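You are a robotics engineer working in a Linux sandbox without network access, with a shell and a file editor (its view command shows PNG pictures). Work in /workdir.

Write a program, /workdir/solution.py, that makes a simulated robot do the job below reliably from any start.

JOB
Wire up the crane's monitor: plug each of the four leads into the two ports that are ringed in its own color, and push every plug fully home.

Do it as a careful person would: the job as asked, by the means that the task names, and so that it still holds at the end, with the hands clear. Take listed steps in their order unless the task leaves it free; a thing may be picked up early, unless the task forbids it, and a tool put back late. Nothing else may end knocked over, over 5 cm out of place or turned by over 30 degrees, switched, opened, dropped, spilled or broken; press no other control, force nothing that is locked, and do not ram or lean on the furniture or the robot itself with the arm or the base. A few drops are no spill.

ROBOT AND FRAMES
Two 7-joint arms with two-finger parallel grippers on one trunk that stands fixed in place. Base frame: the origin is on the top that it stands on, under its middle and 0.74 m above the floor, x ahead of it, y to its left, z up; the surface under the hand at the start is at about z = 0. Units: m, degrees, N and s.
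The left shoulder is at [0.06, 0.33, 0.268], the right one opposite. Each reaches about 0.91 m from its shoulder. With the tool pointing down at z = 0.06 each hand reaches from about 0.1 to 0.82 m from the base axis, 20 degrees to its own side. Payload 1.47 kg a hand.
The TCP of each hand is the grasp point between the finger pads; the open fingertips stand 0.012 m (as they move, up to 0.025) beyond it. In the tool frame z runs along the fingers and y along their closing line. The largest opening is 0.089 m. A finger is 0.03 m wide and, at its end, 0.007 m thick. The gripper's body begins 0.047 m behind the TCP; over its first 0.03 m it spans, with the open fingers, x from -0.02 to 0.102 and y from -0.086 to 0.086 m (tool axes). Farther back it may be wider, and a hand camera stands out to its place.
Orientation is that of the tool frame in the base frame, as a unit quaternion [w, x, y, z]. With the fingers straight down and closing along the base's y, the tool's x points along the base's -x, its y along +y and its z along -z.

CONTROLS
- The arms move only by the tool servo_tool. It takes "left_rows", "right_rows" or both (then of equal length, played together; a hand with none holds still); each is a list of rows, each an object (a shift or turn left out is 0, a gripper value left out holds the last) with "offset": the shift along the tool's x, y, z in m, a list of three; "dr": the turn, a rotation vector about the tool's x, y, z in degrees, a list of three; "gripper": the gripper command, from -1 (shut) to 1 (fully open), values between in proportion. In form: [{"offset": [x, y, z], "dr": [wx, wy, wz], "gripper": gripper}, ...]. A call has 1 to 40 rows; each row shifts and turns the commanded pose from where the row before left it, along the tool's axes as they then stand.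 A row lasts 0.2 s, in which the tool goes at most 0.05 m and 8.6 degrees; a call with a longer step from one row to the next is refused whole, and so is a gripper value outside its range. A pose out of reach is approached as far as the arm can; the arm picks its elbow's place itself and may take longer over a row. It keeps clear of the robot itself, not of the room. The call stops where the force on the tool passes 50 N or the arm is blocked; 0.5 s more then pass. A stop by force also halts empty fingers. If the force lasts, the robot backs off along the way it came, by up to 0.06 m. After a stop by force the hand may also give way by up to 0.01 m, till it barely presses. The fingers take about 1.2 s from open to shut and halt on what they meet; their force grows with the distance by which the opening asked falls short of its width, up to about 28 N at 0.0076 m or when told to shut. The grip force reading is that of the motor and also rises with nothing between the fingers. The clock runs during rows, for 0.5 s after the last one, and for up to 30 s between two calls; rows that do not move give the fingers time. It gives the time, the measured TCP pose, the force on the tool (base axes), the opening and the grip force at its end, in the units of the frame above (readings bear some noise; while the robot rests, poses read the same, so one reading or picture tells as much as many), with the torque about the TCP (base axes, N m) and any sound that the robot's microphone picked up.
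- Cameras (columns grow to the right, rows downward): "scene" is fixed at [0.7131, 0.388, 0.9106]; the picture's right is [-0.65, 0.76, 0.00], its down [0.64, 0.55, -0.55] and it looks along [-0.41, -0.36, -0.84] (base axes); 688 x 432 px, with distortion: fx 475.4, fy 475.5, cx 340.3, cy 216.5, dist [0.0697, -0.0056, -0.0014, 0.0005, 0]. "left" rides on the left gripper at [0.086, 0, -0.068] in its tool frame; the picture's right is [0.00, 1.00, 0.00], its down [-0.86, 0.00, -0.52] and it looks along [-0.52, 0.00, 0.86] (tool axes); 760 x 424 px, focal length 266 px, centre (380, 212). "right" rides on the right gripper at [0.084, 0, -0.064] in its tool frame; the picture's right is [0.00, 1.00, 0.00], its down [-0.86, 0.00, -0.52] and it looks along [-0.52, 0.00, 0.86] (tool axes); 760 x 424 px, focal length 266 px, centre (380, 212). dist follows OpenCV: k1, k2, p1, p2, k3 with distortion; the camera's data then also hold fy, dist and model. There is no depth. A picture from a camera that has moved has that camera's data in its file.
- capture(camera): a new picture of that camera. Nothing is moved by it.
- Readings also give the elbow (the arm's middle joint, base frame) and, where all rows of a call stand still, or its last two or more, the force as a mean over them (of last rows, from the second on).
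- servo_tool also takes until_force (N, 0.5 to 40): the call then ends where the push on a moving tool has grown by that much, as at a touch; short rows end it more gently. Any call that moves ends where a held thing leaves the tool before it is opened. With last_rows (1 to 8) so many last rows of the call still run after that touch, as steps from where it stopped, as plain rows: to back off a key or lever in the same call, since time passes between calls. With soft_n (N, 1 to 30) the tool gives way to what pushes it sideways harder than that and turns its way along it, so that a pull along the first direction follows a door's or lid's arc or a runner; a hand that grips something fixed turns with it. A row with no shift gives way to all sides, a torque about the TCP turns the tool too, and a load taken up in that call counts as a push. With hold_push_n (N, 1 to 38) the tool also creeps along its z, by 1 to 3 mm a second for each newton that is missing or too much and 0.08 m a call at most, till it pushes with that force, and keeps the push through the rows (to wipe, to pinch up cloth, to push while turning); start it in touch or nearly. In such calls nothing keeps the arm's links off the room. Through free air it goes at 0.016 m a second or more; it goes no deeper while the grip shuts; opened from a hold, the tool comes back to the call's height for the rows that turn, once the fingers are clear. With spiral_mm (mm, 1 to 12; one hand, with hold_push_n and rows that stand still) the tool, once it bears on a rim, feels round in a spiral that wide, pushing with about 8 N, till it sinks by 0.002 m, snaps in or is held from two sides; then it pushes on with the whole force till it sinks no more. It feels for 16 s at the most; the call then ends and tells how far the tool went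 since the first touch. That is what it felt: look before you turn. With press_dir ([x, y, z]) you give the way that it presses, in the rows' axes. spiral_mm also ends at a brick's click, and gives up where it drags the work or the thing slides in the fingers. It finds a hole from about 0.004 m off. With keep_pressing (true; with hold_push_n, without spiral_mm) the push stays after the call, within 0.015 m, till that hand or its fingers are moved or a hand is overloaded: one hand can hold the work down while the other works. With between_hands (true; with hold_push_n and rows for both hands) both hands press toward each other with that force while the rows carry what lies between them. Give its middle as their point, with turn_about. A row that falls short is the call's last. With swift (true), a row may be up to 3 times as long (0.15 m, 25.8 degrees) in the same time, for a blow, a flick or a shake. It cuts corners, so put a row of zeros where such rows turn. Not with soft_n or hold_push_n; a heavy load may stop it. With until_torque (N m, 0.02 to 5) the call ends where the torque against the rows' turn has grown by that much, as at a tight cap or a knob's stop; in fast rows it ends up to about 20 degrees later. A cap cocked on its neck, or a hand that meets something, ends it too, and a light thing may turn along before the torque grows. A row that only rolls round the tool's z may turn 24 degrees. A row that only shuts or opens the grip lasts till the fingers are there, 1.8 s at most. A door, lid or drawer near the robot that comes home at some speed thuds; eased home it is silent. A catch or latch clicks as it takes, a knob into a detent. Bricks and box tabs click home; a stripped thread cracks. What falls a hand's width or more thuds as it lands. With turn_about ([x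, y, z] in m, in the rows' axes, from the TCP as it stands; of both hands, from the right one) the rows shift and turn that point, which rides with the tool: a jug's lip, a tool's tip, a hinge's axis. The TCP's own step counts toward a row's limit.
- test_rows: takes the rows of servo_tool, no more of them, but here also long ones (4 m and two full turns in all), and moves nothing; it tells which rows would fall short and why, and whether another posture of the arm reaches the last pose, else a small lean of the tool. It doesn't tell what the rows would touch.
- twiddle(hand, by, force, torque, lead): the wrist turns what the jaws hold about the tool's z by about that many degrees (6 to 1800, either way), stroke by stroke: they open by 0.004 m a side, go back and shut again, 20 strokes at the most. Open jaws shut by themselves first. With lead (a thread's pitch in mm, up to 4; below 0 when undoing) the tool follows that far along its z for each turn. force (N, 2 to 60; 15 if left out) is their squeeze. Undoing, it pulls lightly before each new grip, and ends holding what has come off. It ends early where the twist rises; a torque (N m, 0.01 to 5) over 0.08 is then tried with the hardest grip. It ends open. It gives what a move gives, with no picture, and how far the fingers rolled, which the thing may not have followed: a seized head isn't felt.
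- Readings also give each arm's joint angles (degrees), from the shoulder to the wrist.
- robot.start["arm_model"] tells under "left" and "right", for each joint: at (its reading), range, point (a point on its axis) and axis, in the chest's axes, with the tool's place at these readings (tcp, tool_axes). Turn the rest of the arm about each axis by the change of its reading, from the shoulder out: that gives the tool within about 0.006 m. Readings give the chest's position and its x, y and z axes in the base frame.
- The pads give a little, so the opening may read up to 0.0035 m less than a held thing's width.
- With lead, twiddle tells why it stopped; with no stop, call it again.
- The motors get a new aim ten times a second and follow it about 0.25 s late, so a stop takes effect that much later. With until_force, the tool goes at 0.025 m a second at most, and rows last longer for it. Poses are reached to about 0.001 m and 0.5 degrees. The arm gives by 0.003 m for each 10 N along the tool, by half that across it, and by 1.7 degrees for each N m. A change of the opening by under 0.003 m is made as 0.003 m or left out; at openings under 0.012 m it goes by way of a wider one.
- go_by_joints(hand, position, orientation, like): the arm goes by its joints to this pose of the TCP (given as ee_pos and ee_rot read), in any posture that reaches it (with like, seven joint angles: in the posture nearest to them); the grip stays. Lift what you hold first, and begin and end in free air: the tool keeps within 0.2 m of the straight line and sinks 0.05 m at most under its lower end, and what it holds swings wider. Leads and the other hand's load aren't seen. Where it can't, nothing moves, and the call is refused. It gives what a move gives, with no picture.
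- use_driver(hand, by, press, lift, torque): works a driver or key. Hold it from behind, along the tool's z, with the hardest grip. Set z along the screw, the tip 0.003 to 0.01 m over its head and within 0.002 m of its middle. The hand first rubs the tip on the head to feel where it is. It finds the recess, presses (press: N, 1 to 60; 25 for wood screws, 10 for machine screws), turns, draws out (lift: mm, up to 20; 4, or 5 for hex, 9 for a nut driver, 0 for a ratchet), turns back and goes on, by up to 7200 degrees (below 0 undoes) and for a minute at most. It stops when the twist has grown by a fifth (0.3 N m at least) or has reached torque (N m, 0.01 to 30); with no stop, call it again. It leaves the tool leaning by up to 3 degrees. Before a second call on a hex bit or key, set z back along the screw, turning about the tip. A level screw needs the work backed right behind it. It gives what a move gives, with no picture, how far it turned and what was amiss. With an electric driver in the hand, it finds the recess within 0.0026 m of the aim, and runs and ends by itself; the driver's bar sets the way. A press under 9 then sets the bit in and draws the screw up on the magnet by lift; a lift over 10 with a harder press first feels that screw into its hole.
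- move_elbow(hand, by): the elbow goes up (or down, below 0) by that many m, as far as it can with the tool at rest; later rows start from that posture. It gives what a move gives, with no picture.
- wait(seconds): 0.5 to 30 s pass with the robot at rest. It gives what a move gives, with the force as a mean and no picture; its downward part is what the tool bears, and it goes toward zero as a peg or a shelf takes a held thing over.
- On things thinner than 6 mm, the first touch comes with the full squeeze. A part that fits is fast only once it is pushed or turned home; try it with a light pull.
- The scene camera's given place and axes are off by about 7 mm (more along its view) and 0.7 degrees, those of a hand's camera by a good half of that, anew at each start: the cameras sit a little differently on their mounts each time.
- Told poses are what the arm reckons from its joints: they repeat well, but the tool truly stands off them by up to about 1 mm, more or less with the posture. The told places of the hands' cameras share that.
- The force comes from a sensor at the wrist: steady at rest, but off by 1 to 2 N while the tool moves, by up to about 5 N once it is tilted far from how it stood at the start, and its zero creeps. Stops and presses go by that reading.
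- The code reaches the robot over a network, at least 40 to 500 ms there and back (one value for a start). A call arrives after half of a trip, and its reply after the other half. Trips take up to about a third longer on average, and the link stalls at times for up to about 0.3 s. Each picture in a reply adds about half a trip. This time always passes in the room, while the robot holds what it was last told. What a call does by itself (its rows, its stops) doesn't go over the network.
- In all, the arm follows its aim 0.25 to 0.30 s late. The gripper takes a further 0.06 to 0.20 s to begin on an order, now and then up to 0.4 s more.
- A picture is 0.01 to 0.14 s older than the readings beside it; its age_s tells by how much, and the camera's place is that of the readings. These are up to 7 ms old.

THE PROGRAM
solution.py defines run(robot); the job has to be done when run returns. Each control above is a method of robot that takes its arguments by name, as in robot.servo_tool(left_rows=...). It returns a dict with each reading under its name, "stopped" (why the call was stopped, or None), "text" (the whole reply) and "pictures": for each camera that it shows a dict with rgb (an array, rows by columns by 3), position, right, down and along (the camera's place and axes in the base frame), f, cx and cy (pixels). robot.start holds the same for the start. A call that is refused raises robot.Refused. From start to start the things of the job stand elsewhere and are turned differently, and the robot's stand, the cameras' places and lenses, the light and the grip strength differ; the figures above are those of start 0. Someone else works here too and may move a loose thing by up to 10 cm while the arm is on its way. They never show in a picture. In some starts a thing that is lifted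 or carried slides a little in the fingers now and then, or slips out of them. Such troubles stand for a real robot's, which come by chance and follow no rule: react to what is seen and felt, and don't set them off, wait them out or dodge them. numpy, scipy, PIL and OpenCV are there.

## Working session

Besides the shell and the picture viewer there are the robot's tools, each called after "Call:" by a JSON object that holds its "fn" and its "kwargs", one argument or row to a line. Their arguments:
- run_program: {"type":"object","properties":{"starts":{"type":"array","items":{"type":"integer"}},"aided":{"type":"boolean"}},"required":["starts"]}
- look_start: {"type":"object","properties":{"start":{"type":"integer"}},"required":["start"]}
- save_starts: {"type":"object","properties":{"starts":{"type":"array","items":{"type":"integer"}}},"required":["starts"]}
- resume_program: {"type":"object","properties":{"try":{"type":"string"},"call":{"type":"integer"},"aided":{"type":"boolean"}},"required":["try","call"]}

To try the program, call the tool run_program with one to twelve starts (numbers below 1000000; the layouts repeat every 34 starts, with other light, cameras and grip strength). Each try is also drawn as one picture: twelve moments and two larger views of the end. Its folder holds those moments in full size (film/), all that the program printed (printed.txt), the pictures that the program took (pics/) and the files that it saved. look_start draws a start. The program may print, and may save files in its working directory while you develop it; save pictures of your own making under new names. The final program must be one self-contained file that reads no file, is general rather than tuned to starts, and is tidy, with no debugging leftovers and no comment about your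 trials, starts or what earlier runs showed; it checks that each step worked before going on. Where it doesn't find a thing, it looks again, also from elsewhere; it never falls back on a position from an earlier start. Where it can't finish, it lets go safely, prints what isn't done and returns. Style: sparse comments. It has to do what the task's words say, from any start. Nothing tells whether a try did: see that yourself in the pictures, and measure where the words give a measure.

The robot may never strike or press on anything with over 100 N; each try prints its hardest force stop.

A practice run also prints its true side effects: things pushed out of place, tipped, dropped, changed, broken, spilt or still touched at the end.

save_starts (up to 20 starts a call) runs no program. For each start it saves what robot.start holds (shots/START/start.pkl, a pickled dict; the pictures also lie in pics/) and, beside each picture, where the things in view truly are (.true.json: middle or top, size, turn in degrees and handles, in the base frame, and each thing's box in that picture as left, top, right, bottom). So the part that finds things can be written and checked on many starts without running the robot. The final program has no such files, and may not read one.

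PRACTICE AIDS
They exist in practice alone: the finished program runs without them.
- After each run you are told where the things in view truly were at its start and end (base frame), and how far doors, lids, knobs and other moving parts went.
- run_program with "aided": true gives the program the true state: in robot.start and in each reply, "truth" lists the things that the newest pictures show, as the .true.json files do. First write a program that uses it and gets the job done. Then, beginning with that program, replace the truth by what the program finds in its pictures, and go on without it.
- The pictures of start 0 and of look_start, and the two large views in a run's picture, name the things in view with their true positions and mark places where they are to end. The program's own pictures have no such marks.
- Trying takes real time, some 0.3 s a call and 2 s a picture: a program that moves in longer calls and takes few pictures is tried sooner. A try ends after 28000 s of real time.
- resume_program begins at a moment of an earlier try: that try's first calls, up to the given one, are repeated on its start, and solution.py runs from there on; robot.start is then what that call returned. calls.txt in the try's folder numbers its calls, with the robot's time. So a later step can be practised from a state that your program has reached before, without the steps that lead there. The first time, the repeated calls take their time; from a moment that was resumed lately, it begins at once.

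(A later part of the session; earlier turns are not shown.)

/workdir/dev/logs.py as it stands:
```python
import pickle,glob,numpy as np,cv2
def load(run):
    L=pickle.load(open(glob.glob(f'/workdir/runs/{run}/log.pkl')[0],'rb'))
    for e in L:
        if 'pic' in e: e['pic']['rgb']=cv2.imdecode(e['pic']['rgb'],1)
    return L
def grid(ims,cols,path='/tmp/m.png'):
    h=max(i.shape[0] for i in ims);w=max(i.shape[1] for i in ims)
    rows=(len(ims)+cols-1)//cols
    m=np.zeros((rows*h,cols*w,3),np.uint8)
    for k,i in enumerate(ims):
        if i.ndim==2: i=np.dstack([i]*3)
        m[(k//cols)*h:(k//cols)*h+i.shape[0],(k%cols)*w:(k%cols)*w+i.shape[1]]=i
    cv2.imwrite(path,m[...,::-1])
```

```bash
cd /workdir; cat src/g_job.py; cat dev/hooks.py; cat dev/show.py dev/sum.sh dev/env.py
```

```text
class Job:
    def __init__(self, robot):
        self.arms = [Arm(robot, "left"), Arm(robot, "right")]
        self.bench = None
        self.views = []
        self.failed = []
        self.cleared = []
        self.snags = []
        self.seats = {}
        self.sure = []

    def use(self, arm):
        for other in self.arms:
            if other is not arm:
                other.park()

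    def find_ports(self):
        for arm in self.arms:
            self.use(arm)
            learn_ports(arm)
        left, right = self.arms
        self.bench = Bench(left.ports + [port for port in right.ports if not left.own(port)])

    def scan(self, back, stations, height):
        """Takes pictures along the row of devices; gives the plugs that they show, with a rank."""
        bench, found = self.bench, []
        for y in stations[::-1] if self.arms[0].pos[2] < self.arms[1].pos[2] else stations:
            arm = self.arms[int(y < 0.03)]
            self.use(arm)
            arm.travel([bench.front - back, y, height], pitch=-0.26, opening=FULL_OPENING)
            self.views.append(arm.look())
        self.drop_emptied()
        for view in self.views[-len(stations):]:
            middle = [bench.front - back - 0.06, view.pos[1]]
            for color in COLORS:
                if bench.free_ports(color):
                    found += [(plug.support - abs(plug.pos[1] - middle[1]), plug)
                              for plug in find_plugs(view, color, middle, [0.17, 0.22], bench.hidden(view))]
        return found

    def drop_emptied(self):
        """Counts a port as free again if its plug has come out."""
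        for port in list(self.bench.filled):
            body = port.pos - np.outer(np.linspace(0.016, 0.027, 6), port.inward)
            seen = [np.mean(sample(view.paints[port.color], view.project(body)) > 0.4) for view in self.views
                    if view.sees(view.project(body)).all() and abs(view.pos[1] - port.pos[1]) < 0.2]
            if seen and min(seen) < 0.3:
                trace("emptied", None, (port, seen))
                self.bench.filled.remove(port)

    def survey(self):
        """The loose plugs; where some are missing it looks again from other places."""
        (low, high), found, self.views = self.bench.span, [], []
        for back, stations, height in ((0.1, np.linspace(low + 0.03, high, 4), 0.18),
                                       (0.06, np.linspace(low - 0.08, high + 0.1, 6), 0.2),
                                       (0.17, np.linspace(low - 0.03, high + 0.06, 5), 0.16)):
            found += self.scan(back, stations, height)
            plugs = []
            for _, plug in sorted(found, key=lambda pair: -pair[0]):
                same = [other for other in plugs if other.color == plug.color]
                if (len(same) < len(self.bench.free_ports(plug.color))
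                        and all(np.linalg.norm(plug.middle - other.middle) > 0.011 for other in same)):
                    plugs.append(plug)
            if len(plugs) + len(self.bench.filled) == len(self.bench.ports):
                break
        return plugs

    def port_for(self, plug, plugs):
        ports = self.bench.free_ports(plug.color)
        pair = sorted((other for other in plugs if other.color == plug.color), key=lambda other: other.pos[1])
        if len(pair) == len(ports):
            return ports[pair.index(plug)]
        return min(ports, key=lambda port: abs(port.pos[1] - plug.pos[1]))

    def choose(self, plugs):
        """The arm, plug, port and grasp that come next, and whether the plug is only to be laid aside."""
        bench, options = self.bench, {}
        ports = [self.port_for(plug, plugs) for plug in plugs]
        hinders = np.array([[bench.covers(port, plug.at(-0.021)) for plug in plugs] for port in ports])
        for i, (plug, port, hindrance) in enumerate(zip(plugs, ports, best_order(hinders))):
            points = strangers(litter(self.views, bench, plug.middle, 0.11), plug)
            ways = [(grasp.cost + 10 * max(0.05 - arm.side * port.pos[1], 0) + 12 * (not self.serves(arm, port)),
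                     arm, grasp) for arm in self.arms if (grasp := best_grasp(arm, plug, bench, points, self.failed))]
            if ways:
                _, arm, grasp = min(ways, key=lambda way: way[0])
                crosses = any(other.color == plug.color
                              and (other.pos[1] - plug.pos[1]) * (other.pos[1] - port.pos[1]) < 0 for other in plugs)
                cost = (grasp.cost - best_grasp(arm, plug, bench, points[:0], []).cost + 12 * hindrance + 3 * crosses
                        + 5 * abs(port.pos[1] - plug.pos[1]) + 10 * (bench.front - plug.pos[0])
                        + len(bench.free_ports(plug.color)))
                options[i] = cost, (arm, plug, port, grasp)
        if not options:
            return None
        first = min(options, key=lambda i: options[i][0])
        for i, (_, way) in options.items():
            if i != first and hinders[first, i] > 0.75 and way[3].cost < 13 and self.cleared.count(ports[i]) < 2:
                self.cleared.append(ports[i])
                return *way, True
        return *options[first][1], False

    def serves(self, arm, port):
        return arm.own(port) and arm.reaches(port.pos - port.inward * 0.04, port.yaw)

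    def approach(self, arm, plug, grasp):
        """Hovers over a plug and plans the grasp anew from there; gives plug and grasp, or None if it is gone."""
        for _ in range(3):
            if not arm.travel([*plug.at(-grasp.back)[:2], SAFE_HEIGHT], wrap(plug.yaw + grasp.turn),
                              opening=grasp.opening):
                return None
            view = arm.look()
            near = find_plugs(view, plug.color, plug.middle[:2], [0.025, 0.025], self.bench.hidden(view))
            if not near:
                return None
            plug = min(near, key=lambda other: np.linalg.norm(other.pos - plug.pos))
            points = strangers(litter(self.views + [view], self.bench, plug.middle, 0.11), plug)
            grasp = best_grasp(arm, plug, self.bench, points, self.failed)
            if not grasp:
                return None
            if (abs(wrap(plug.yaw + grasp.turn - arm.yaw)) < 0.4
                    and np.linalg.norm((plug.at(-grasp.back) - arm.pos)[:2]) < 0.03):
                return plug, grasp
        return None

    def pick(self, arm, plug, grasp):
        """Comes down on a plug or its cord and shuts; tells whether the hand holds what was meant."""
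        def lower(height, **options):
            return arm.move([*plug.at(-grasp.back)[:2], height], hand_axes(wrap(plug.yaw + grasp.turn)), **options)

        if not (lower(SAFE_HEIGHT - 0.01, opening=grasp.opening) and lower(0.048, until_force=7)):
            return False
        seen = fit_plug(plug, [arm.look()], (0.003, 0.003, 0.0003, 0.1, 0.005, 0.005))
        trace("lying", arm, seen)
        if seen.support > 0.55:
            plug = seen
        elif grasp.ready:
            return False
        reach = finger_reach(grasp.opening)
        if lower(reach + 0.008, until_force=6):
            lower(reach - 0.006, step=0.0012, until_force=3)
        trace("touch", arm, reach)
        if arm.pos[2] - reach > 0.007:
            return False
        arm.press(arm.pos + UP * 0.001, hand_axes(wrap(plug.yaw + grasp.turn)))
        arm.grip(0)
        trace("width", arm, arm.width)
        if grasp.back < BODY + BOOT:
            width = THICK if abs(plug.roll) > 1 else WIDTH[plug.color]
            held = -0.003 < arm.width - width < 0.005
        else:
            held = 0.0015 < arm.width < THICK
        if not held:
            arm.grip(grasp.opening)
        return held

    def draw_out(self, arm, plug):
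        """Lifts the hand a little, and draws the plug from under any that sits above it."""
        above = any(np.linalg.norm((plug.pos - port.pos)[:2] + [BODY, 0]) < 0.055 for port in self.bench.filled)
        arm.move(arm.aim[0] + [-0.03 * above, 0, 0.014], until_force=5)

    def lay_down(self, arm, plug, port, turn, back):
        """Lays the held lead on a clear place near its port, with the plug facing the devices if the wrist allows."""
        bench, start = self.bench, arm.pos
        points = strangers(litter(self.views, bench, [bench.front - 0.14, start[1]], 0.24), plug)
        points = points[::3]
        options = []
        for x, shift in lattice(bench.front - np.array([0.11, 0.135, 0.16, 0.185]), np.arange(-0.16, 0.161, 0.02)):
            middle = np.array([x, start[1] + shift, 0])
            for left in (0, -0.4, 0.4, -0.8, 0.8, -1.3, 1.3):
                for yaw in wrap(left + turn) + np.array([0, -2 * np.pi, 2 * np.pi]):
                    spot = middle - heading(left) * (back - BODY / 2)
                    if arm.reaches(spot, yaw) and bench.room(spot, yaw, 0.045) > 0.01:
                        cost = (in_the_way(points, middle, left, 0.055, 0.07) + 20 * abs(left) + 2 * abs(yaw - arm.yaw)
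                                + 100 * np.linalg.norm((spot - start)[:2]) + 60 * abs(middle[1] - port.pos[1]))
                        cost += 40 * sum(bench.covers(other, middle) for other in bench.ports if other is not port)
                        cost += 0 if any(self.serves(hand, port) and hand.reaches(middle, left) for hand in self.arms) else 15
                        options.append((cost, spot, yaw))
        if options:
            _, spot, yaw = min(options, key=lambda option: option[0])
            trace("lay", arm, (mm(spot), yaw))
            arm.travel([*spot[:2], CARRY_HEIGHT], yaw, height=CARRY_HEIGHT, until_force=8)
        arm.move([*arm.pos[:2], 0.022], hand_axes(arm.yaw), step=0.003, until_force=4)
        arm.press(arm.pos + UP * 0.001, arm.aim[1])
        arm.grip(arm.width + 0.016)

    def insert(self, arm, plug, port, grasp):
        """Carries the held plug to the port and pushes it in; tells whether it went in."""
        own, pin = arm.own(port), PIN[plug.color]
        offset = held_offset(arm, plug.color, [grasp.back, 0, THICK / 2 - arm.pos[2]])
        self.draw_out(arm, plug)
        if offset is None or offset[2] < -0.023 or abs(arm.width - WIDTH[plug.color]) > 0.002:
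            return False
        home = own.pos - frame(own.yaw) @ offset
        if not arm.travel(home - own.inward * (pin + 0.028) + UP * 0.012, own.yaw, height=CARRY_HEIGHT,
                          until_force=14 if port in self.snags else 8):
            self.snags.append(port)
            trace("snag", arm)
            return False
        now = held_offset(arm, plug.color, offset) if arm.width > WIDTH[plug.color] - 0.002 else None
        if now is None or abs(now[0] - offset[0]) > 0.0025 or now[0] < 0.015:
            trace("slipped", arm, arm.width)
            return False
        home = own.pos - frame(own.yaw) @ (offset + now) / 2
        if not arm.move(home - own.inward * (pin + 0.005), until_force=8):
            trace("blocked", arm)
            return False
        trace("standoff", arm, (own, home))
        if seat(arm, own, home):
            return True
        arm.move(arm.pos - own.inward * 0.03, step=0.004)
        return False

    def handle(self, arm, plug, port, grasp, aside):
        self.use(arm)
        planned = self.approach(arm, plug, grasp)
        plug, grasp = planned or (plug, grasp)
        trace("planned", arm, planned)
        self.sure = []
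        if not (planned and self.pick(arm, plug, grasp)):
            self.failed.append((arm, plug, grasp))
            return
        if aside or not (grasp.ready and self.serves(arm, port) and abs(plug.roll) < 1):
            self.draw_out(arm, plug)
        elif self.insert(arm, plug, port, grasp):
            own = arm.own(port)
            spot = np.array([own.pos[0] - 0.021, *arm.pos[1:]])
            self.bench.filled.append(port)
            self.seats[port] = arm, spot
            if make_sure(arm, own, spot, pushed=True):
                self.sure.append(port)
            return
        self.failed.append((arm, plug, grasp))
        if arm.width > 0.0015:
            self.lay_down(arm, plug, port, np.pi * (abs(grasp.turn) > 1), grasp.back)

    def go_over(self):
        """Pushes each plug once more, since a tug on a cord can draw one partly out."""
        for port in self.bench.ports:
            if port in self.bench.filled and port not in self.sure:
                arm, spot = self.seats[port]
                self.use(arm)
                own = arm.own(port)
                arm.travel([*spot[:2], CARRY_HEIGHT], own.yaw, height=CARRY_HEIGHT, opening=WIDTH[port.color] + 0.014)
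                if arm.move(spot, until_force=4) and make_sure(arm, own, spot, pushed=False):
                    self.sure.append(port)

    def run(self):
        self.find_ports()
        for _ in range(30):
            plugs = self.survey()
            choice = self.choose(plugs)
            trace("choice", None, (plugs, choice))
            if choice:
                self.handle(*choice)
            elif len(self.sure) < len(self.bench.filled):
                self.go_over()
            else:
                break
        for arm in self.arms:
            arm.park()


def run(robot):
    Job(robot).run()


LOG=[]
_look=Arm.look
def _logged_look(self,tag='look'):
    r=self.robot.capture(camera=self.name); pic=r['pictures'][self.name]
    self.truth=r.get('truth')
    import sys
    LOG.append(dict(tag=tag if tag!='look' else sys._getframe(1).f_code.co_name,hand=self.name,pic={**pic,'rgb':cv2.imencode('.png',pic['rgb'],[cv2.IMWRITE_PNG_COMPRESSION,1])[1]},pos=self.pos,axes=self.axes,width=self.width,truth=self.truth,mount=self.mount.copy(),
       filled=[(p.color,p.pos,p.yaw) for p in JOB[0].bench.filled] if JOB and JOB[0].bench else [],call=CALLS[0]))
    return View(pic,self)
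Arm.look=_logged_look
JOB=[];CALLS=[0]
_play=Arm.play
def _counted(self,rows,**o):
    CALLS[0]+=1; _play(self,rows,**o)
    if self.stopped and (not o or 'until_force' in o and o['until_force']>5): print('   STOP',self.name,mm(self.pos),o,self.stopped[:110],self.force.tolist())
_move=Arm.move
def _mv(self,pos,axes=None,**o):
    ok=_move(self,pos,axes,**o)
    if not ok and not self.stopped: print('   SHORT',self.name,mm(pos),mm(self.pos-pos),round(np.degrees(self.yaw)),self.reply[self.name+'_joint angles'],[l for l in self.reply['text'].splitlines() if not l.startswith(('left','right','chest','time'))])
    return ok
Arm.move=_mv
_read=Arm.read
def _rd(self,reply):
    self.reply=reply; _read(self,reply)
    h=[l for l in reply['text'].splitlines() if 'heard' in l and l.strip()!='heard: snap']
    if h: print('   ',h)
Arm.read=_rd
Arm.play=_counted
def mm(v): return np.round(np.asarray(v,float)*1000,1).tolist()
def true_plug(arm,near,color=None):
    T=[t for t in (getattr(arm,'truth',None) or []) if t['name'].endswith('plug') and (color is None or t['name'].startswith(color))]
    if not T: return None
    t=min(T,key=lambda t:np.linalg.norm(np.array(t['centre'])-near)); c=t['name'].split()[0]
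    yaw=np.radians(t['yaw']+90)
    return np.array(t['centre'])+heading(yaw)*(0.04-PIN[c])/2,yaw,t.get('tilt')
PUSH=[]
def trace(tag,arm,x=None):
    s=''
    if tag=='push':
        yaw,end,zero=x; d=(arm.pos-end)@frame(yaw)*1000+[5,0,0]; F=(arm.force-zero)
        PUSH.append(f"{d[0]:.1f}/{-F[0]:.0f}"+(f"({F[1]:.0f},{F[2]:.0f})" if np.hypot(F[1],F[2])>4 else '')+('*' if 'snap' in arm.reply['text'] else '')); trace.last=d; return
    if PUSH: print('    push',' '.join(PUSH),'yz',trace.last[1:].round(1)); PUSH.clear()
    if tag=='choice':
        plugs,ch=x
        s=' '.join(f"{p.color[0]}({p.pos[0]:.2f},{p.pos[1]:.2f},{np.degrees(p.yaw):.0f})" for p in plugs)
        if ch: s+=f" -> {ch[0].name[0]} {ch[1].color} {ch[1].pos[1]:.2f} port {ch[2].pos[1]:.3f}"+(' ASIDE' if ch[4] else '')
        miss=8-len(JOB[0].bench.filled)-len(plugs)
        if miss: s+=f' MISSING {miss}'
    elif tag=='planned': s=f"back {x[1].back} turn {x[1].turn:.2f} open {x[1].opening} cost {x[1].cost:.1f}" if x else 'NONE'
    elif tag=='lying':
        s=f"{mm(x.pos[:2])} yaw {np.degrees(x.yaw):.1f} sup {x.support:.2f}"
        t=true_plug(arm,x.pos,x.color)
        if t: s+=f" err {mm((x.pos-t[0])@frame(t[1]))} {np.degrees(wrap(x.yaw-t[1])):.1f} tilt {t[2]}"
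    elif tag=='touch': trace.touch=mm(arm.pos[2]-x); return
    elif tag=='width': s=f"{mm(x)} table {trace.touch}"
    elif tag=='held':
        H=arm.axes*[-1,1,-1]; t=true_plug(arm,x.pos,x.color)
        s=f"{mm((x.pos-arm.pos)@H)} sup {x.support:.2f}"
        if t: s+=f" true {mm((t[0]-arm.pos)@H)} tilt {t[2]}"
    elif tag=='standoff': s=f"port {mm(x[0].pos)} {np.degrees(x[0].yaw):.1f} lag {mm((arm.pos-x[1])[1:])}"
    elif tag=='spiral': s=f"{mm((arm.pos-x[1])@frame(x[0])+[0.005,0,0])} {'snap' in arm.reply['text']} {arm.stopped}"
    elif tag=='out':
        t=true_plug(arm,x[0].pos,x[0].color); s=f"{x[0].color} {mm((x[1].pos-x[0].pos)[0])} sup {x[0].support:.2f}"
        if t: s+=f" true {mm(t[0])} {np.degrees(t[1]):.1f} tilt {t[2]}"
    elif tag=='released':
        if getattr(arm,'truth',None):
            arm.look(tag); t=true_plug(arm,arm.pos+arm.axes@[-0.019,0,0.019])
            s=f"true {mm(t[0])} {np.degrees(t[1]):.1f} tilt {t[2]}"
    else: s=f"{x} at {mm(arm.pos) if arm else ''}"
    print(f"[{CALLS[0]}/{len(LOG)}]",tag,s)
import builtins
_OUT=open('trace.txt','w')
def print(*a): builtins.print(*a,file=_OUT,flush=True)
def run(robot):
    import pickle
    job=Job(robot); JOB.append(job)
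    try: job.run()
    finally:
        for arm in job.arms: LOG.append(dict(tag='mount',hand=arm.name,mount=arm.mount,ports=[(p.color,p.pos,p.yaw) for p in arm.ports]))
        pickle.dump(LOG,open('log.pkl','wb'))
    builtins.print('FILLED',len(job.bench.filled),'sure',len(job.sure),'failed',len(job.failed),'calls',CALLS[0],'pics',len(LOG))
import sys; sys.path.insert(0,'/workdir/dev')
from logs import *
L=load(sys.argv[1]); ims=[]
for a in sys.argv[2:]:
    crop=a.endswith('c'); a=a.rstrip('c')
    for i in (range(int(a.split('-')[0]),int(a.split('-')[1])+1) if '-' in a else [int(a)]):
        e=L[i]; im=e['pic']['rgb'].copy()
        if crop: im=cv2.resize(im[150:400,280:480],None,fx=1.6,fy=1.6,interpolation=cv2.INTER_CUBIC)
        cv2.putText(im,f"{i} {e['tag']} {e['hand'][0]} {np.round(e['pos'],3)}",(3,14),0,0.45,(255,0,255)); ims.append(im)
grid(ims,2 if max(i.shape[1] for i in ims)>400 else 5)
#!/bin/bash
# short account of the unusual events of a run
for d in /workdir/runs/$1_*; do echo "== $(basename $d)"; grep -v "lying\|standoff\|\] width\|\] held\|   push\|planned back 0.021 turn 0.00.*cost [01]\.\|\] out .* [-0]*\.[0-9] sup" $d/trace.txt | sed -E 's/\] choice .* ->/] ->/' | grep -v '\] -> [lr] [a-z]* [-0-9.]* port [-0-9.]*$' | cut -c1-${2:-150}; done
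import sys,glob,types,os
sys.path.insert(0,'/workdir/dev')
from logs import *
src=''.join(open(f).read() for f in sorted(glob.glob('/workdir/src/[a-y]_*.py')))
open('/tmp/sol_mod.py','w').write(src)
sys.path.insert(0,'/tmp')
from sol_mod import *
import sol_mod
RUNS=[os.path.basename(os.path.dirname(f)) for f in sorted(glob.glob('/workdir/runs/00[67]_*/log.pkl'))]
def views(run,tags=None):
    L=load(run)
    arms={e['hand']:types.SimpleNamespace(name=e['hand'],side=1 if e['hand']=='left' else -1,mount=e['mount'],ports=[Port(*p) for p in e['ports']]) for e in L if e['tag']=='mount'}
    out=[]
    for i,e in enumerate(L):
        e['i']=i
        if 'pic' in e and (tags is None or e['tag'] in tags):
            a=arms[e['hand']]; a.pos,a.axes,a.width=e['pos'],e['axes'],e['width']
            v=View(e['pic'],a); v.e=e; out.append(v)
    return out

def true_plug(v,near,color=None):
    T=[t for t in v.e['truth'] if t['name'].endswith('plug') and (color is None or t['name'].startswith(color))]
    t=min(T,key=lambda t:np.linalg.norm(np.array(t['centre'])-near)); c=t['name'].split()[0]
    yaw=np.radians(t['yaw']+90)
    return Plug(c,np.array(t['centre'])+heading(yaw)*(0.04-PIN[c])/2,yaw,np.radians(t.get('tilt',90)-90))
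def mm(v): return np.round(np.asarray(v,float)*1000,1).tolist()
def crop(v,p,size=100,z=3,text=''):
    c=v.project(p.middle)
    a=cv2.resize(cv2.getRectSubPix(v.rgb,(size,size),(float(c[0]),float(c[1]))),None,fx=z,fy=z,interpolation=cv2.INTER_CUBIC)
    for s in outline(v,p)[1]: cv2.circle(a,tuple(((s-c+size/2)*z).astype(int)),0,(255,0,255),-1)
    cv2.putText(a,text,(2,12),0,0.4,(255,0,255)); return a
```

```bash
cd /workdir; cat dev/logs.py; for r in 011_start3 011_start7; do echo == $r; cut -c1-190 runs/$r/trace.txt | grep -v "lying\|standoff\|\] held\|   push\|\] out"; done; ls runs/011_start3 runs/011_start3/film; df -h . | tail -1
```

```text
import pickle,glob,numpy as np,cv2
def load(run):
    L=pickle.load(open(glob.glob(f'/workdir/runs/{run}/log.pkl')[0],'rb'))
    for e in L:
        if 'pic' in e: e['pic']['rgb']=cv2.imdecode(e['pic']['rgb'],1)
    return L
def grid(ims,cols,path='/tmp/m.png'):
    h=max(i.shape[0] for i in ims);w=max(i.shape[1] for i in ims)
    rows=(len(ims)+cols-1)//cols
    m=np.zeros((rows*h,cols*w,3),np.uint8)
    for k,i in enumerate(ims):
        if i.ndim==2: i=np.dstack([i]*3)
        m[(k//cols)*h:(k//cols)*h+i.shape[0],(k%cols)*w:(k%cols)*w+i.shape[1]]=i
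    cv2.imwrite(path,m[...,::-1])
== 011_start3
[29/26] choice r(0.44,0.14,-6) g(0.36,-0.27,-6) r(0.41,-0.09,-8) y(0.40,0.36,12) b(0.37,-0.13,35) b(0.32,-0.06,39) y(0.42,0.28,12) g(0.37,-0.19,-4) -> r red -0.09 port -0.014
[31/27] planned back 0.021 turn 0.00 open 0.032 cost 0.0
[37/28] width 12.0 table 0.0
[62/35] choice b(0.32,-0.06,37) r(0.44,0.15,-6) g(0.36,-0.27,-6) y(0.40,0.36,12) b(0.37,-0.13,34) y(0.42,0.28,12) g(0.37,-0.19,-4) -> l yellow 0.36 port 0.280 ASIDE
[63/36] planned back 0.021 turn 0.00 open 0.032 cost 0.0
[71/37] width 12.0 table 0.0
[72/37] lay ([307.6, 394.9, 0.0], np.float64(0.0)) at [379.0, 354.9, 39.9]
[84/41] choice b(0.32,-0.06,37) y(0.33,0.41,26) r(0.44,0.14,-7) g(0.36,-0.27,-7) b(0.37,-0.13,34) y(0.40,0.28,3) g(0.37,-0.19,-4) -> l red 0.14 port 0.350
[86/42] planned back 0.021 turn 0.00 open 0.032 cost 0.0
[92/43] width 12.0 table -0.2
[115/50] choice b(0.32,-0.06,36) y(0.33,0.41,24) g(0.36,-0.27,-7) b(0.37,-0.13,35) y(0.41,0.28,2) g(0.37,-0.19,-3) -> r green -0.27 port -0.274
[116/51] planned back 0.021 turn 0.00 open 0.032 cost 0.0
[122/52] width 12.0 table 0.4
[145/59] choice b(0.32,-0.06,36) y(0.33,0.41,25) b(0.37,-0.13,35) y(0.41,0.29,2) g(0.37,-0.18,3) -> l yellow 0.29 port 0.166
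[146/60] planned back 0.021 turn 0.00 open 0.032 cost 0.0
[154/61] width 12.0 table 0.0
[176/68] choice b(0.32,-0.06,37) y(0.34,0.41,64) b(0.37,-0.13,34) g(0.37,-0.18,3) -> l blue -0.06 port 0.106
[178/69] planned back 0.021 turn 0.00 open 0.041 cost 0.1
[184/70] width 20.8 table -0.5
[208/77] choice y(0.33,0.41,66) g(0.38,-0.15,-37) b(0.40,-0.13,-9) -> r blue -0.13 port -0.074
[209/78] planned back 0.005 turn 0.00 open 0.041 cost 13.5
[215/79] width 21.1 table 6.0
[216/79] lay ([348.6, -69.1, 0.0], np.float64(0.0)) at [399.7, -129.1, 45.0]
[228/83] emptied (Port(color='yellow', pos=array([0.45007741, 0.16559297, 0.0452523 ]), yaw=np.float64(0.005372475292734433)), [np.float64(0.0)]) at 
[228/83] choice y(0.34,0.41,65) g(0.34,-0.04,29) b(0.36,-0.11,-35) y(0.46,0.16,2) -> l yellow 0.16 port 0.166
[229/84] planned back 0.057 turn 0.00 open 0.034 cost 14.0
[235/85] width 2.9 table -0.2
    ['heard: pop']
    ['heard: thud']
[242/89] choice g(0.34,-0.04,29) b(0.36,-0.11,-35) y(0.35,0.24,39) y(0.40,0.08,6) -> r green -0.04 port -0.134
[243/90] planned back 0.021 turn 0.00 open 0.032 cost 0.1
[249/91] width 11.5 table 0.2
[279/104] choice y(0.41,0.08,26) y(0.36,0.24,37) b(0.44,-0.19,-66) -> l yellow 0.08 port 0.166
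[281/105] planned back 0.0235 turn 0.00 open 0.024 cost 0.9
[289/106] width 12.0 table 3.7
[290/107] lay ([280.1, 136.7, 0.0], np.float64(0.0)) at [356.7, 76.7, 42.8]
[312/117] choice y(0.30,0.13,6) y(0.35,0.24,38) b(0.44,-0.19,-67) -> l yellow 0.13 port 0.166
[313/118] planned back 0.021 turn 0.00 open 0.032 cost 0.0
[319/119] width 11.5 table 0.0
[343/126] emptied (Port(color='yellow', pos=array([0.45007741, 0.16559297, 0.0452523 ]), yaw=np.float64(0.005372475292734433)), [np.float64(0.0)]) at 
[352/132] choice y(0.36,0.24,28) y(0.46,0.17,1) b(0.44,-0.19,-66) -> l yellow 0.17 port 0.166
[353/133] planned back 0.07 turn 0.00 open 0.041 cost 16.0
[359/134] width 2.4 table 0.3
[360/134] lay ([233.6, 147.0, 0.0], np.float64(0.0)) at [396.7, 167.0, 35.2]
   STOP left [395.2, 167.8, 39.8] {'until_force': 8} stopped in row 1 (left hand): the force on the tool changed by as much as was asked; the commanded pose now li [-1.4, -0.8, -3.1]
[381/144] choice y(0.36,0.24,25) y(0.46,0.17,-0) b(0.44,-0.19,-66) -> r yellow 0.17 port 0.166
[384/145] planned back 0.057 turn 0.00 open 0.034 cost 14.0
[393/146] width 1.9 table 0.2
[394/146] lay ([246.6, 144.0, 0.0], np.float64(0.0)) at [402.2, 164.0, 27.4]
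   STOP right [400.7, 163.5, 41.1] {'until_force': 8} stopped in row 1 (right hand): the force on the tool changed by as much as was asked; the commanded pose now l [-3.4, -0.6, -2.2]
    ['heard: pop']
    ['heard: thud']
   SHORT right [300.0, -420.0, 280.0] [1.0, 1.7, 4.8] 0 [46.6, -66.4, -38.6, 141.3, -35.8, 98.2, -156.5] []
[415/156] choice y(0.35,0.25,63) y(0.44,0.05,7) b(0.44,-0.19,-66) -> l yellow 0.05 port 0.166
[417/157] planned back 0.021 turn 0.00 open 0.024 cost 0.5
[423/158] width 11.5 table 0.7
[427/160] slipped 0.0115 at [391.1, 165.8, 77.5]
[427/160] lay ([257.6, 325.8, 0.0], np.float64(0.0)) at [391.1, 165.8, 77.5]
[445/170] choice y(0.28,0.33,20) y(0.36,0.26,18) b(0.44,-0.19,-65) -> l yellow 0.26 port 0.166
[446/171] planned back 0.021 turn -0.17 open 0.037 cost 1.0
[452/172] width 11.5 table 0.0
[485/185] choice y(0.27,0.36,75) b(0.44,-0.19,-66) -> l yellow 0.36 port 0.280
[486/186] planned back 0.021 turn 0.00 open 0.032 cost 9.1
[492/187] width 12.0 table 0.0
[528/200] choice b(0.44,-0.19,-65)
[644/217] choice b(0.44,-0.18,-61)
== 011_start7
[29/26] choice g(0.35,-0.32,20) y(0.43,0.20,18) g(0.32,-0.25,21) b(0.37,-0.06,-0) r(0.31,0.21,37) b(0.37,-0.15,-6) r(0.44,0.03,36) y(0.40,0.27,19) -> l yellow 0.27 port 0.280
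[30/27] planned back 0.021 turn 0.00 open 0.032 cost 0.0
[36/28] width 12.0 table 0.8
[60/35] choice g(0.35,-0.32,21) r(0.31,0.21,35) g(0.32,-0.25,21) b(0.37,-0.15,-5) r(0.44,0.03,39) b(0.37,-0.06,-0) y(0.43,0.19,12) -> r red 0.03 port -0.016
[61/36] planned back 0.057 turn 0.00 open 0.034 cost 14.1
[67/37] width 3.6 table 0.3
[68/37] lay ([296.5, 13.2, 0.0], np.float64(0.0)) at [394.1, -6.8, 39.9]
[81/41] choice g(0.35,-0.32,20) y(0.43,0.19,12) r(0.31,0.21,13) g(0.32,-0.25,21) b(0.37,-0.15,-6) r(0.35,0.02,8) b(0.37,-0.05,1) -> l blue -0.05 port 0.104
[82/42] planned back 0.021 turn 0.00 open 0.041 cost 0.0
[90/43] width 21.3 table 1.1
[101/45] spiral [-4.3, 0.2, -0.8] False stopped in row 3 (left hand): it sank and bears again, or is held from two sides; the commanded pose is now the measured one
[133/51] choice g(0.35,-0.32,20) y(0.43,0.19,13) r(0.31,0.21,12) g(0.32,-0.25,21) r(0.35,0.02,8) b(0.37,-0.15,-50) -> r red 0.02 port -0.016
[134/52] planned back 0.021 turn 0.00 open 0.032 cost 0.0
[140/53] width 12.0 table 0.2
[165/60] choice g(0.35,-0.32,20) y(0.43,0.19,12) g(0.32,-0.25,21) b(0.36,-0.14,-52) r(0.31,0.21,13) -> r blue -0.14 port -0.076
[167/61] planned back 0.021 turn 0.00 open 0.041 cost 4.1
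[173/62] width 20.7 table 0.5
[195/69] choice g(0.35,-0.32,21) r(0.31,0.21,11) g(0.32,-0.25,21) y(0.43,0.19,12) -> r green -0.25 port -0.136
[197/70] planned back 0.021 turn 0.00 open 0.032 cost 0.0
[204/71] width 12.0 table 0.3
[228/78] choice g(0.36,-0.33,-46) r(0.31,0.21,10) y(0.43,0.19,13) -> l yellow 0.19 port 0.164
[229/79] planned back 0.021 turn 0.00 open 0.032 cost 0.0
[236/80] width 11.5 table 0.7
[258/87] emptied (Port(color='yellow', pos=array([0.45030794, 0.16444018, 0.04500333]), yaw=np.float64(-0.001071268817957786)), [np.float64(0.0)]) at 
[258/87] choice g(0.36,-0.33,-46) r(0.31,0.23,33) y(0.46,0.16,0) -> r green -0.33 port -0.276
[259/88] planned back 0.021 turn 0.00 open 0.032 cost 12.1
[265/89] width 11.5 table 0.3
[287/96] choice r(0.31,0.23,31) y(0.46,0.16,3) -> l red 0.23 port 0.350
[288/97] planned back 0.021 turn 0.00 open 0.024 cost 10.0
[294/98] width 12.0 table 4.5
[295/99] lay ([282.5, 324.0, 0.0], np.float64(0.0)) at [290.3, 224.0, 44.1]
[307/103] choice r(0.30,0.33,33) y(0.46,0.16,3) -> l red 0.33 port 0.350
[309/104] planned back 0.021 turn 0.00 open 0.032 cost 1.6
[315/105] width 11.5 table 0.8
[337/112] choice y(0.46,0.16,2) -> l yellow 0.16 port 0.164
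[339/113] planned NONE
[344/117] choice y(0.46,0.16,1) -> r yellow 0.16 port 0.164
[346/118] planned back 0.07 turn 0.00 open 0.033 cost 33.0
[352/119] width 2.8 table 0.9
[353/119] lay ([208.5, 122.3, 0.0], np.float64(0.0)) at [396.8, 162.3, 35.7]
   STOP right [396.0, 161.2, 38.2] {'until_force': 8} stopped in row 1 (right hand): the force on the tool changed by as much as was asked; the commanded pose now l [-0.7, -0.7, -3.9]
[363/123] choice y(0.46,0.16,3) -> r yellow 0.16 port 0.164
[365/124] planned back 0.057 turn 0.00 open 0.034 cost 34.3
[371/125] width 7.6 table 0.6
[372/125] lay ([221.5, 121.7, 0.0], np.float64(0.0)) at [408.9, 161.7, 27.3]
   STOP right [408.4, 160.8, 29.2] {'until_force': 8} stopped in row 1 (right hand): the force on the tool changed by as much as was asked; the commanded pose now l [-2.0, 0.3, -0.8]
[384/129] choice y(0.46,0.16,3) -> l yellow 0.16 port 0.164
[386/130] planned back 0.057 turn -0.17 open 0.032 cost 21.0
[394/131] width 2.5 table 0.7
    ['heard: pop']
[402/135] choice y(0.42,0.32,44) -> l yellow 0.32 port 0.164
[407/138] planned back 0.07 turn 0.00 open 0.033 cost 51.4
[415/139] width 3.6 table 0.8
[416/139] lay ([283.5, 401.8, 0.0], np.float64(0.0)) at [360.1, 281.8, 31.8]
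   STOP left [361.8, 281.8, 62.8] {'until_force': 8} stopped in row 2 (left hand): the force on the tool changed by as much as was asked; the commanded pose now li [6.4, -1.2, -4.1]
[427/143] choice y(0.40,0.33,59) -> l yellow 0.33 port 0.164
[429/144] planned back 0.07 turn 0.00 open 0.033 cost 62.7
[435/145] width 3.9 table 4.3
    ['heard: pop']
[436/145] lay ([283.5, 396.0, 0.0], np.float64(0.0)) at [347.4, 276.0, 36.0]
[447/149] choice y(0.38,0.37,20) -> l yellow 0.37 port 0.164
[449/150] planned back 0.012 turn 0.00 open 0.024 cost 16.0
[455/151] width 12.0 table 0.7
[456/151] lay ([341.5, 442.7, 0.0], np.float64(0.0)) at [338.9, 362.7, 40.0]
[468/155] choice y(0.32,0.35,-61) -> l yellow 0.35 port 0.164
[470/156] planned back 0.0235 turn 3.14 open 0.032 cost 12.6
[476/157] width 11.5 table 0.9
[477/157] lay ([257.9, 324.0, 0.0], np.float64(2.3415926535897933)) at [309.6, 377.2, 40.4]
[490/161] choice y(0.30,0.41,33) -> l yellow 0.41 port 0.164
[493/162] planned back 0.021 turn 0.00 open 0.032 cost 0.1
[503/167] choice y(0.30,0.41,33) -> l yellow 0.41 port 0.164
[506/168] planned back 0.0235 turn 0.00 open 0.032 cost 5.5
[512/169] width 12.0 table 1.0
[549/177] choice 
[652/189] choice 
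[667/194] choice 
   SHORT right [300.0, -420.0, 280.0] [-2.8, 4.4, 0.3] 0 [36.7, -61.9, -35.0, 143.8, -31.0, 92.4, -163.4] []
[681/199] choice 
[695/204] emptied (Port(color='yellow', pos=array([0.45030794, 0.16444018, 0.04500333]), yaw=np.float64(-0.001071268817957786)), [np.float64(0.0)]) at 
[695/204] choice y(0.30,0.32,30) -> l yellow 0.32 port 0.164
[698/205] planned back 0.021 turn 0.00 open 0.032 cost 0.1
[707/206] width 11.5 table 0.9
[711/208] slipped 0.0115 at [390.2, 164.4, 77.8]
[711/208] lay ([282.5, 204.4, 0.0], np.float64(0.0)) at [390.2, 164.4, 77.8]
[722/212] choice y(0.30,0.21,2) -> l yellow 0.21 port 0.164
[724/213] planned back 0.021 turn 0.00 open 0.032 cost 0.0
[730/214] width 11.5 table 1.1
   STOP left [397.2, 163.1, 73.3] {'until_force': 8} stopped in row 1 (left hand): the force on the tool changed by as much as was asked; the commanded pose now li [0.0, -0.2, -0.8]
[735/216] blocked None at [397.2, 163.1, 73.3]
[735/216] lay ([257.5, 323.1, 0.0], np.float64(0.0)) at [397.2, 163.1, 73.3]
[746/220] choice y(0.27,0.34,46) -> l yellow 0.34 port 0.164
[748/221] planned back 0.021 turn 0.00 open 0.032 cost 3.1
[754/222] width 12.0 table 1.1
   STOP left [399.1, 162.8, 72.2] {'until_force': 8} stopped in row 1 (left hand): the force on the tool changed by as much as was asked; the commanded pose now li [-1.4, -0.7, -0.2]
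[759/224] blocked None at [399.1, 162.8, 72.2]
[759/224] lay ([282.5, 202.8, 0.0], np.float64(0.0)) at [399.1, 162.8, 72.2]
[772/228] choice y(0.31,0.21,5) -> l yellow 0.21 port 0.164
[775/229] planned back 0.0235 turn 0.00 open 0.032 cost 4.4
[781/230] width 11.5 table 1.0
   STOP left [395.5, 165.2, 72.7] {'until_force': 8} stopped in row 1 (left hand): the force on the tool changed by as much as was asked; the commanded pose now li [-0.5, 0.6, -1.0]
[786/232] blocked None at [395.5, 165.2, 72.7]
[786/232] lay ([280.0, 205.2, 0.0], np.float64(0.0)) at [395.5, 165.2, 72.7]
[799/236] choice y(0.31,0.21,6) -> l yellow 0.21 port 0.164
[802/237] planned back 0.021 turn -0.17 open 0.037 cost 9.0
[808/238] width 11.5 table 1.1
   STOP left [396.3, 164.9, 72.6] {'until_force': 8} stopped in row 1 (left hand): the force on the tool changed by as much as was asked; the commanded pose now li [-1.7, -0.4, -0.8]
[813/240] blocked None at [396.3, 164.9, 72.6]
[813/240] lay ([282.5, 204.9, 0.0], np.float64(0.0)) at [396.3, 164.9, 72.6]
[826/244] choice y(0.31,0.21,5) -> l yellow 0.21 port 0.164
[829/245] planned back 0.005 turn 0.00 open 0.024 cost 12.5
[835/246] width 11.5 table 1.1
[836/246] lay ([273.5, 349.3, 0.0], np.float64(0.0)) at [303.0, 209.3, 40.7]
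runs/011_start3:
calls.txt
film
film.png
log.pkl
pics
printed.txt
solution.py
trace.txt

runs/011_start3/film:
00_0s.png
01_47s.png
02_83s.png
03_134s.png
04_216s.png
05_342s.png
06_474s.png
07_658s.png
08_818s.png
09_1008s.png
10_1182s.png
11_1426s.png
/dev/vda        252G  3.7G   78G   5% /
```

View /workdir/start0/pics/000_scene.png

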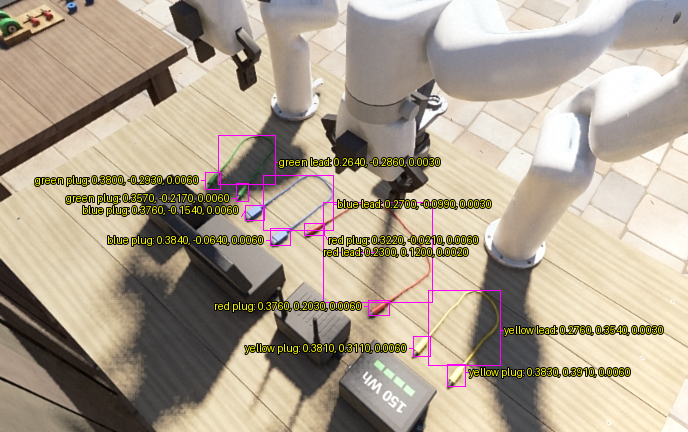

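```bash
cd /workdir; python3 dev/show.py 011_start3 79-82 200-201
```

```text
(no output)
```

View /tmp/m.png

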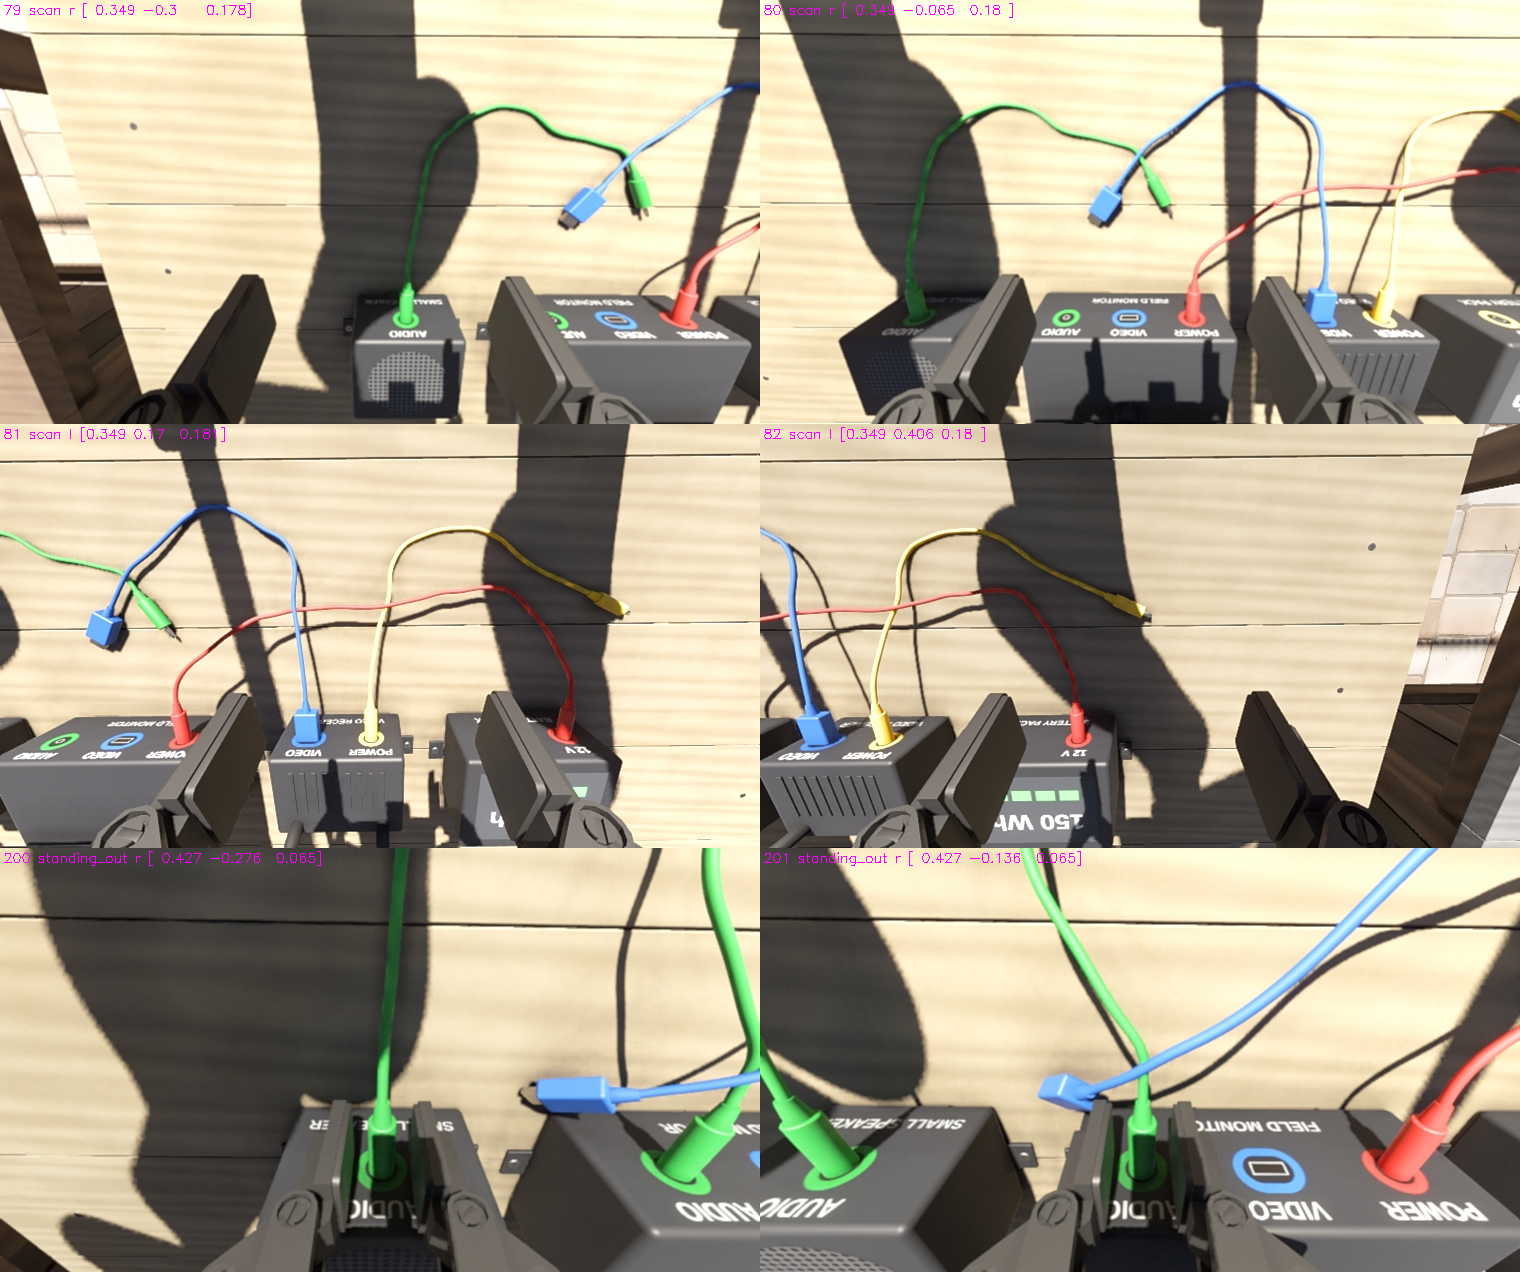

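```bash
cd /workdir; grep -n "^\[4[12][0-9]/" runs/011_start3/trace.txt | cut -c1-200; cat runs/011_start3/printed.txt | tail -20; grep -h -B3 -A3 "spiral" runs/01[01]_*/trace.txt | cut -c1-220 | head -60; python3 dev/show.py 011_start3 158c 159c 157c 36c 37c
```

```text
103:[415/156] choice y(0.35,0.25,63) y(0.44,0.05,7) b(0.44,-0.19,-66) -> l yellow 0.05 port 0.166
104:[417/157] planned back 0.021 turn 0.00 open 0.024 cost 0.5
105:[419/158] lying [444.3, 54.8] yaw 2.6 sup 0.89 err [1.4, 0.1, -4.1] -3.4 tilt 74
106:[423/158] width 11.5 table 0.7
107:[423/159] held [20.2, -0.1, -20.3] sup 0.68 true [18.1, 0.7, -16.4] tilt 74
108:[427/160] held [25.3, -0.2, -20.3] sup 0.86 true [18.7, 0.1, -16.7] tilt 74
109:[427/160] slipped 0.0115 at [391.1, 165.8, 77.5]
110:[427/160] lay ([257.6, 325.8, 0.0], np.float64(0.0)) at [391.1, 165.8, 77.5]
FILLED 7 sure 7 failed 7 calls 646 pics 219
[71/39] held [20.7, 0.0, -19.3] sup 0.80 true [22.5, 0.6, -18.8] tilt 90
[72/39] standoff port [449.5, 204.7, 44.9] -0.1 lag [0.3, 0.8]
    push -8.9/1 -7.9/5 -7.7/6 -7.5/8 yz [0.2 0.2]
[78/39] spiral [-4.2, 0.6, -1.4] False None
    push -4.7/16(4,4) -0.8/12* -0.6/16 -0.6/18 yz [-0.2 -2.1]
[85/40] released true [449.5, 205.0, 44.0] 0.0 tilt 94
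[96/44] choice r(0.42,0.27,-0) y(0.43,0.53,-4) g(0.44,-0.24,11) g(0.43,-0.16,12) y(0.42,0.45,-3) b(0.36,-0.07,-62) -> l blue -0.07 port 0.025
--
[134/56] held [20.4, 0.1, -19.2] sup 0.80 true [22.2, 0.3, -19.6] tilt 90
[135/56] standoff port [449.3, 24.7, 45.1] -0.1 lag [0.6, -0.2]
    push -9.0/0 -8.5/4 -7.9/7 -7.6/9 yz [-0.1  0.2]
[141/56] spiral [-4.6, 0.1, 0.9] False stopped in row 3 (left hand): it sank and bears again, or is held from two sides; the commanded pose is now the measured one
    push -5.3/7 -5.2/12(3,4) -0.8/10* -0.7/15 -0.6/17 -0.6/17 yz [0.  0.3]
[150/57] released true [450.5, 25.0, 45.0] 0.0 tilt 90
[156/61] choice r(0.42,0.27,-0) y(0.43,0.53,-1) g(0.44,-0.24,10) g(0.43,-0.16,13) y(0.42,0.45,-3) -> r green -0.16 port -0.035
--
[282/99] held [22.2, 0.3, -19.8] sup 0.78 true [20.6, 0.3, -20.1] tilt 90
[283/99] standoff port [451.2, -275.1, 45.0] 0.3 lag [0.2, -0.8]
    push -13.5/0 -13.4/8 yz [ 0.7 -1.1]
[287/99] spiral [1.0, 0.5, -0.3] True stopped in row 3 (right hand): it sank and bears again, or is held from two sides; the commanded pose is now the measured one
    push -0.1/11 0.1/18(-0,5) yz [ 0.8 -1.8]
[292/100] released true [450.0, -275.0, 44.0] 0.0 tilt 92
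--
[41/30] held [19.6, -0.4, -19.7] sup 0.73 true [21.2, 0.2, -19.9] tilt 89
[42/30] standoff port [447.8, -276.0, 45.3] 0.4 lag [0.2, -0.1]
    push -11.9/-0 -11.9/9(-1,7) yz [ 0.1 -0.4]
[46/30] spiral [-3.7, -0.3, 0.2] False stopped in row 3 (right hand): it sank and bears again, or is held from two sides; the commanded pose is now the measured one
    push -4.4/10(0,6) -3.7/15(-0,7) 0.0/9* 0.7/17(-0,5) 0.8/18 yz [-0.2 -0.3]
[54/31] released true [450.0, -275.0, 45.0] 0.0 tilt 90
[60/35] choice r(0.44,0.14,-6) r(0.41,-0.09,-8) y(0.40,0.36,12) b(0.37,-0.13,34) b(0.32,-0.06,38) y(0.42,0.28,13) g(0.37,-0.18,4) -> r red -0.09 port -0.014
--
[103/48] held [19.4, 1.1, -19.2] sup 0.63 true [21.7, 1.2, -19.3] tilt 90
[104/48] standoff port [448.4, -76.2, 45.1] -0.1 lag [-0.6, -0.2]
    push -9.9/1 -9.9/6 -9.9/9 yz [-0.1 -0.5]
[109/48] spiral [-5.4, 1.6, -0.3] False stopped in row 3 (right hand): it sank and bears again, or is held from two sides; the commanded pose is now the measured one
    push -5.6/7(-2,4) -5.5/11 -4.5/15(-2,5) -0.6/11* -0.4/18 yz [1.6 0.1]
[117/49] released true [449.5, -75.0, 45.0] 0.0 tilt 90
[123/53] choice b(0.32,-0.06,28) r(0.44,0.15,-6) g(0.43,-0.13,15) y(0.40,0.36,12) y(0.42,0.28,12) -> r green -0.13 port -0.134
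--
[77/39] held [20.8, -0.0, -19.4] sup 0.83 true [19.2, 0.5, -19.3] tilt 90
[78/39] standoff port [452.0, -75.4, 45.0] -0.0 lag [0.4, 0.3]
    push -10.6/-0 -8.9/4 -8.2/7 -8.0/8 yz [1.3 0.1]
[84/39] spiral [-4.2, 1.6, 2.0] False stopped in row 3 (right hand): it sank and bears again, or is held from two sides; the commanded pose is now the measured one
    push -5.5/10 -5.3/14 -1.1/11* -1.0/18(-1,4) yz [1.1 0.4]
[91/40] released true [449.5, -75.0, 45.0] 0.0 tilt 90
[98/44] choice r(0.42,0.19,-32) y(0.43,0.38,-22) g(0.39,-0.33,22) r(0.31,-0.00,-29) g(0.36,-0.26,19) y(0.40,0.30,-23) -> r green -0.26 port -0.136
--
[191/75] held [20.9, 2.5, -19.6] sup 0.66 true [20.5, 0.0, -19.3] tilt 90
[192/75] standoff port [450.8, -183.2, 45.0] 0.1 lag [0.1, -0.1]
    push -12.9/0 -13.4/9(1,6) yz [ 0.4 -0.4]
[196/75] spiral [-5.1, 0.9, 0.9] False stopped in row 3 (right hand): it sank and bears again, or is held from two sides; the commanded pose is now the measured one
    push -5.5/10(-1,6) -4.7/14(-0,6) -1.2/9* -0.1/17(0,5) -0.1/16 0.0/16 0.0/19 yz [0.8 0.9]
[206/76] released true [450.0, -185.0, 45.0] 0.0 tilt 90
[213/80] choice y(0.33,0.12,-45) r(0.33,-0.03,-57) -> r red -0.03 port -0.067
--
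[318/107] held [22.8, 0.3, -19.5] sup 0.95 true [21.4, 0.1, -19.6] tilt 90
[319/107] standoff port [451.9, -75.2, 45.1] 0.0 lag [-0.5, -0.7]
    push -10.4/1 -10.3/6 -10.2/12 -10.2/13 yz [-0.3 -1.1]
[325/107] spiral [-5.4, 1.4, 0.5] False stopped in row 3 (right hand): it sank and bears again, or is held from two sides; the commanded pose is now the measured one
    push -5.9/10(-2,4) -5.6/14(-1,4) -1.4/10* -1.2/16 -1.2/17 -1.1/19 yz [1.  0.1]
```

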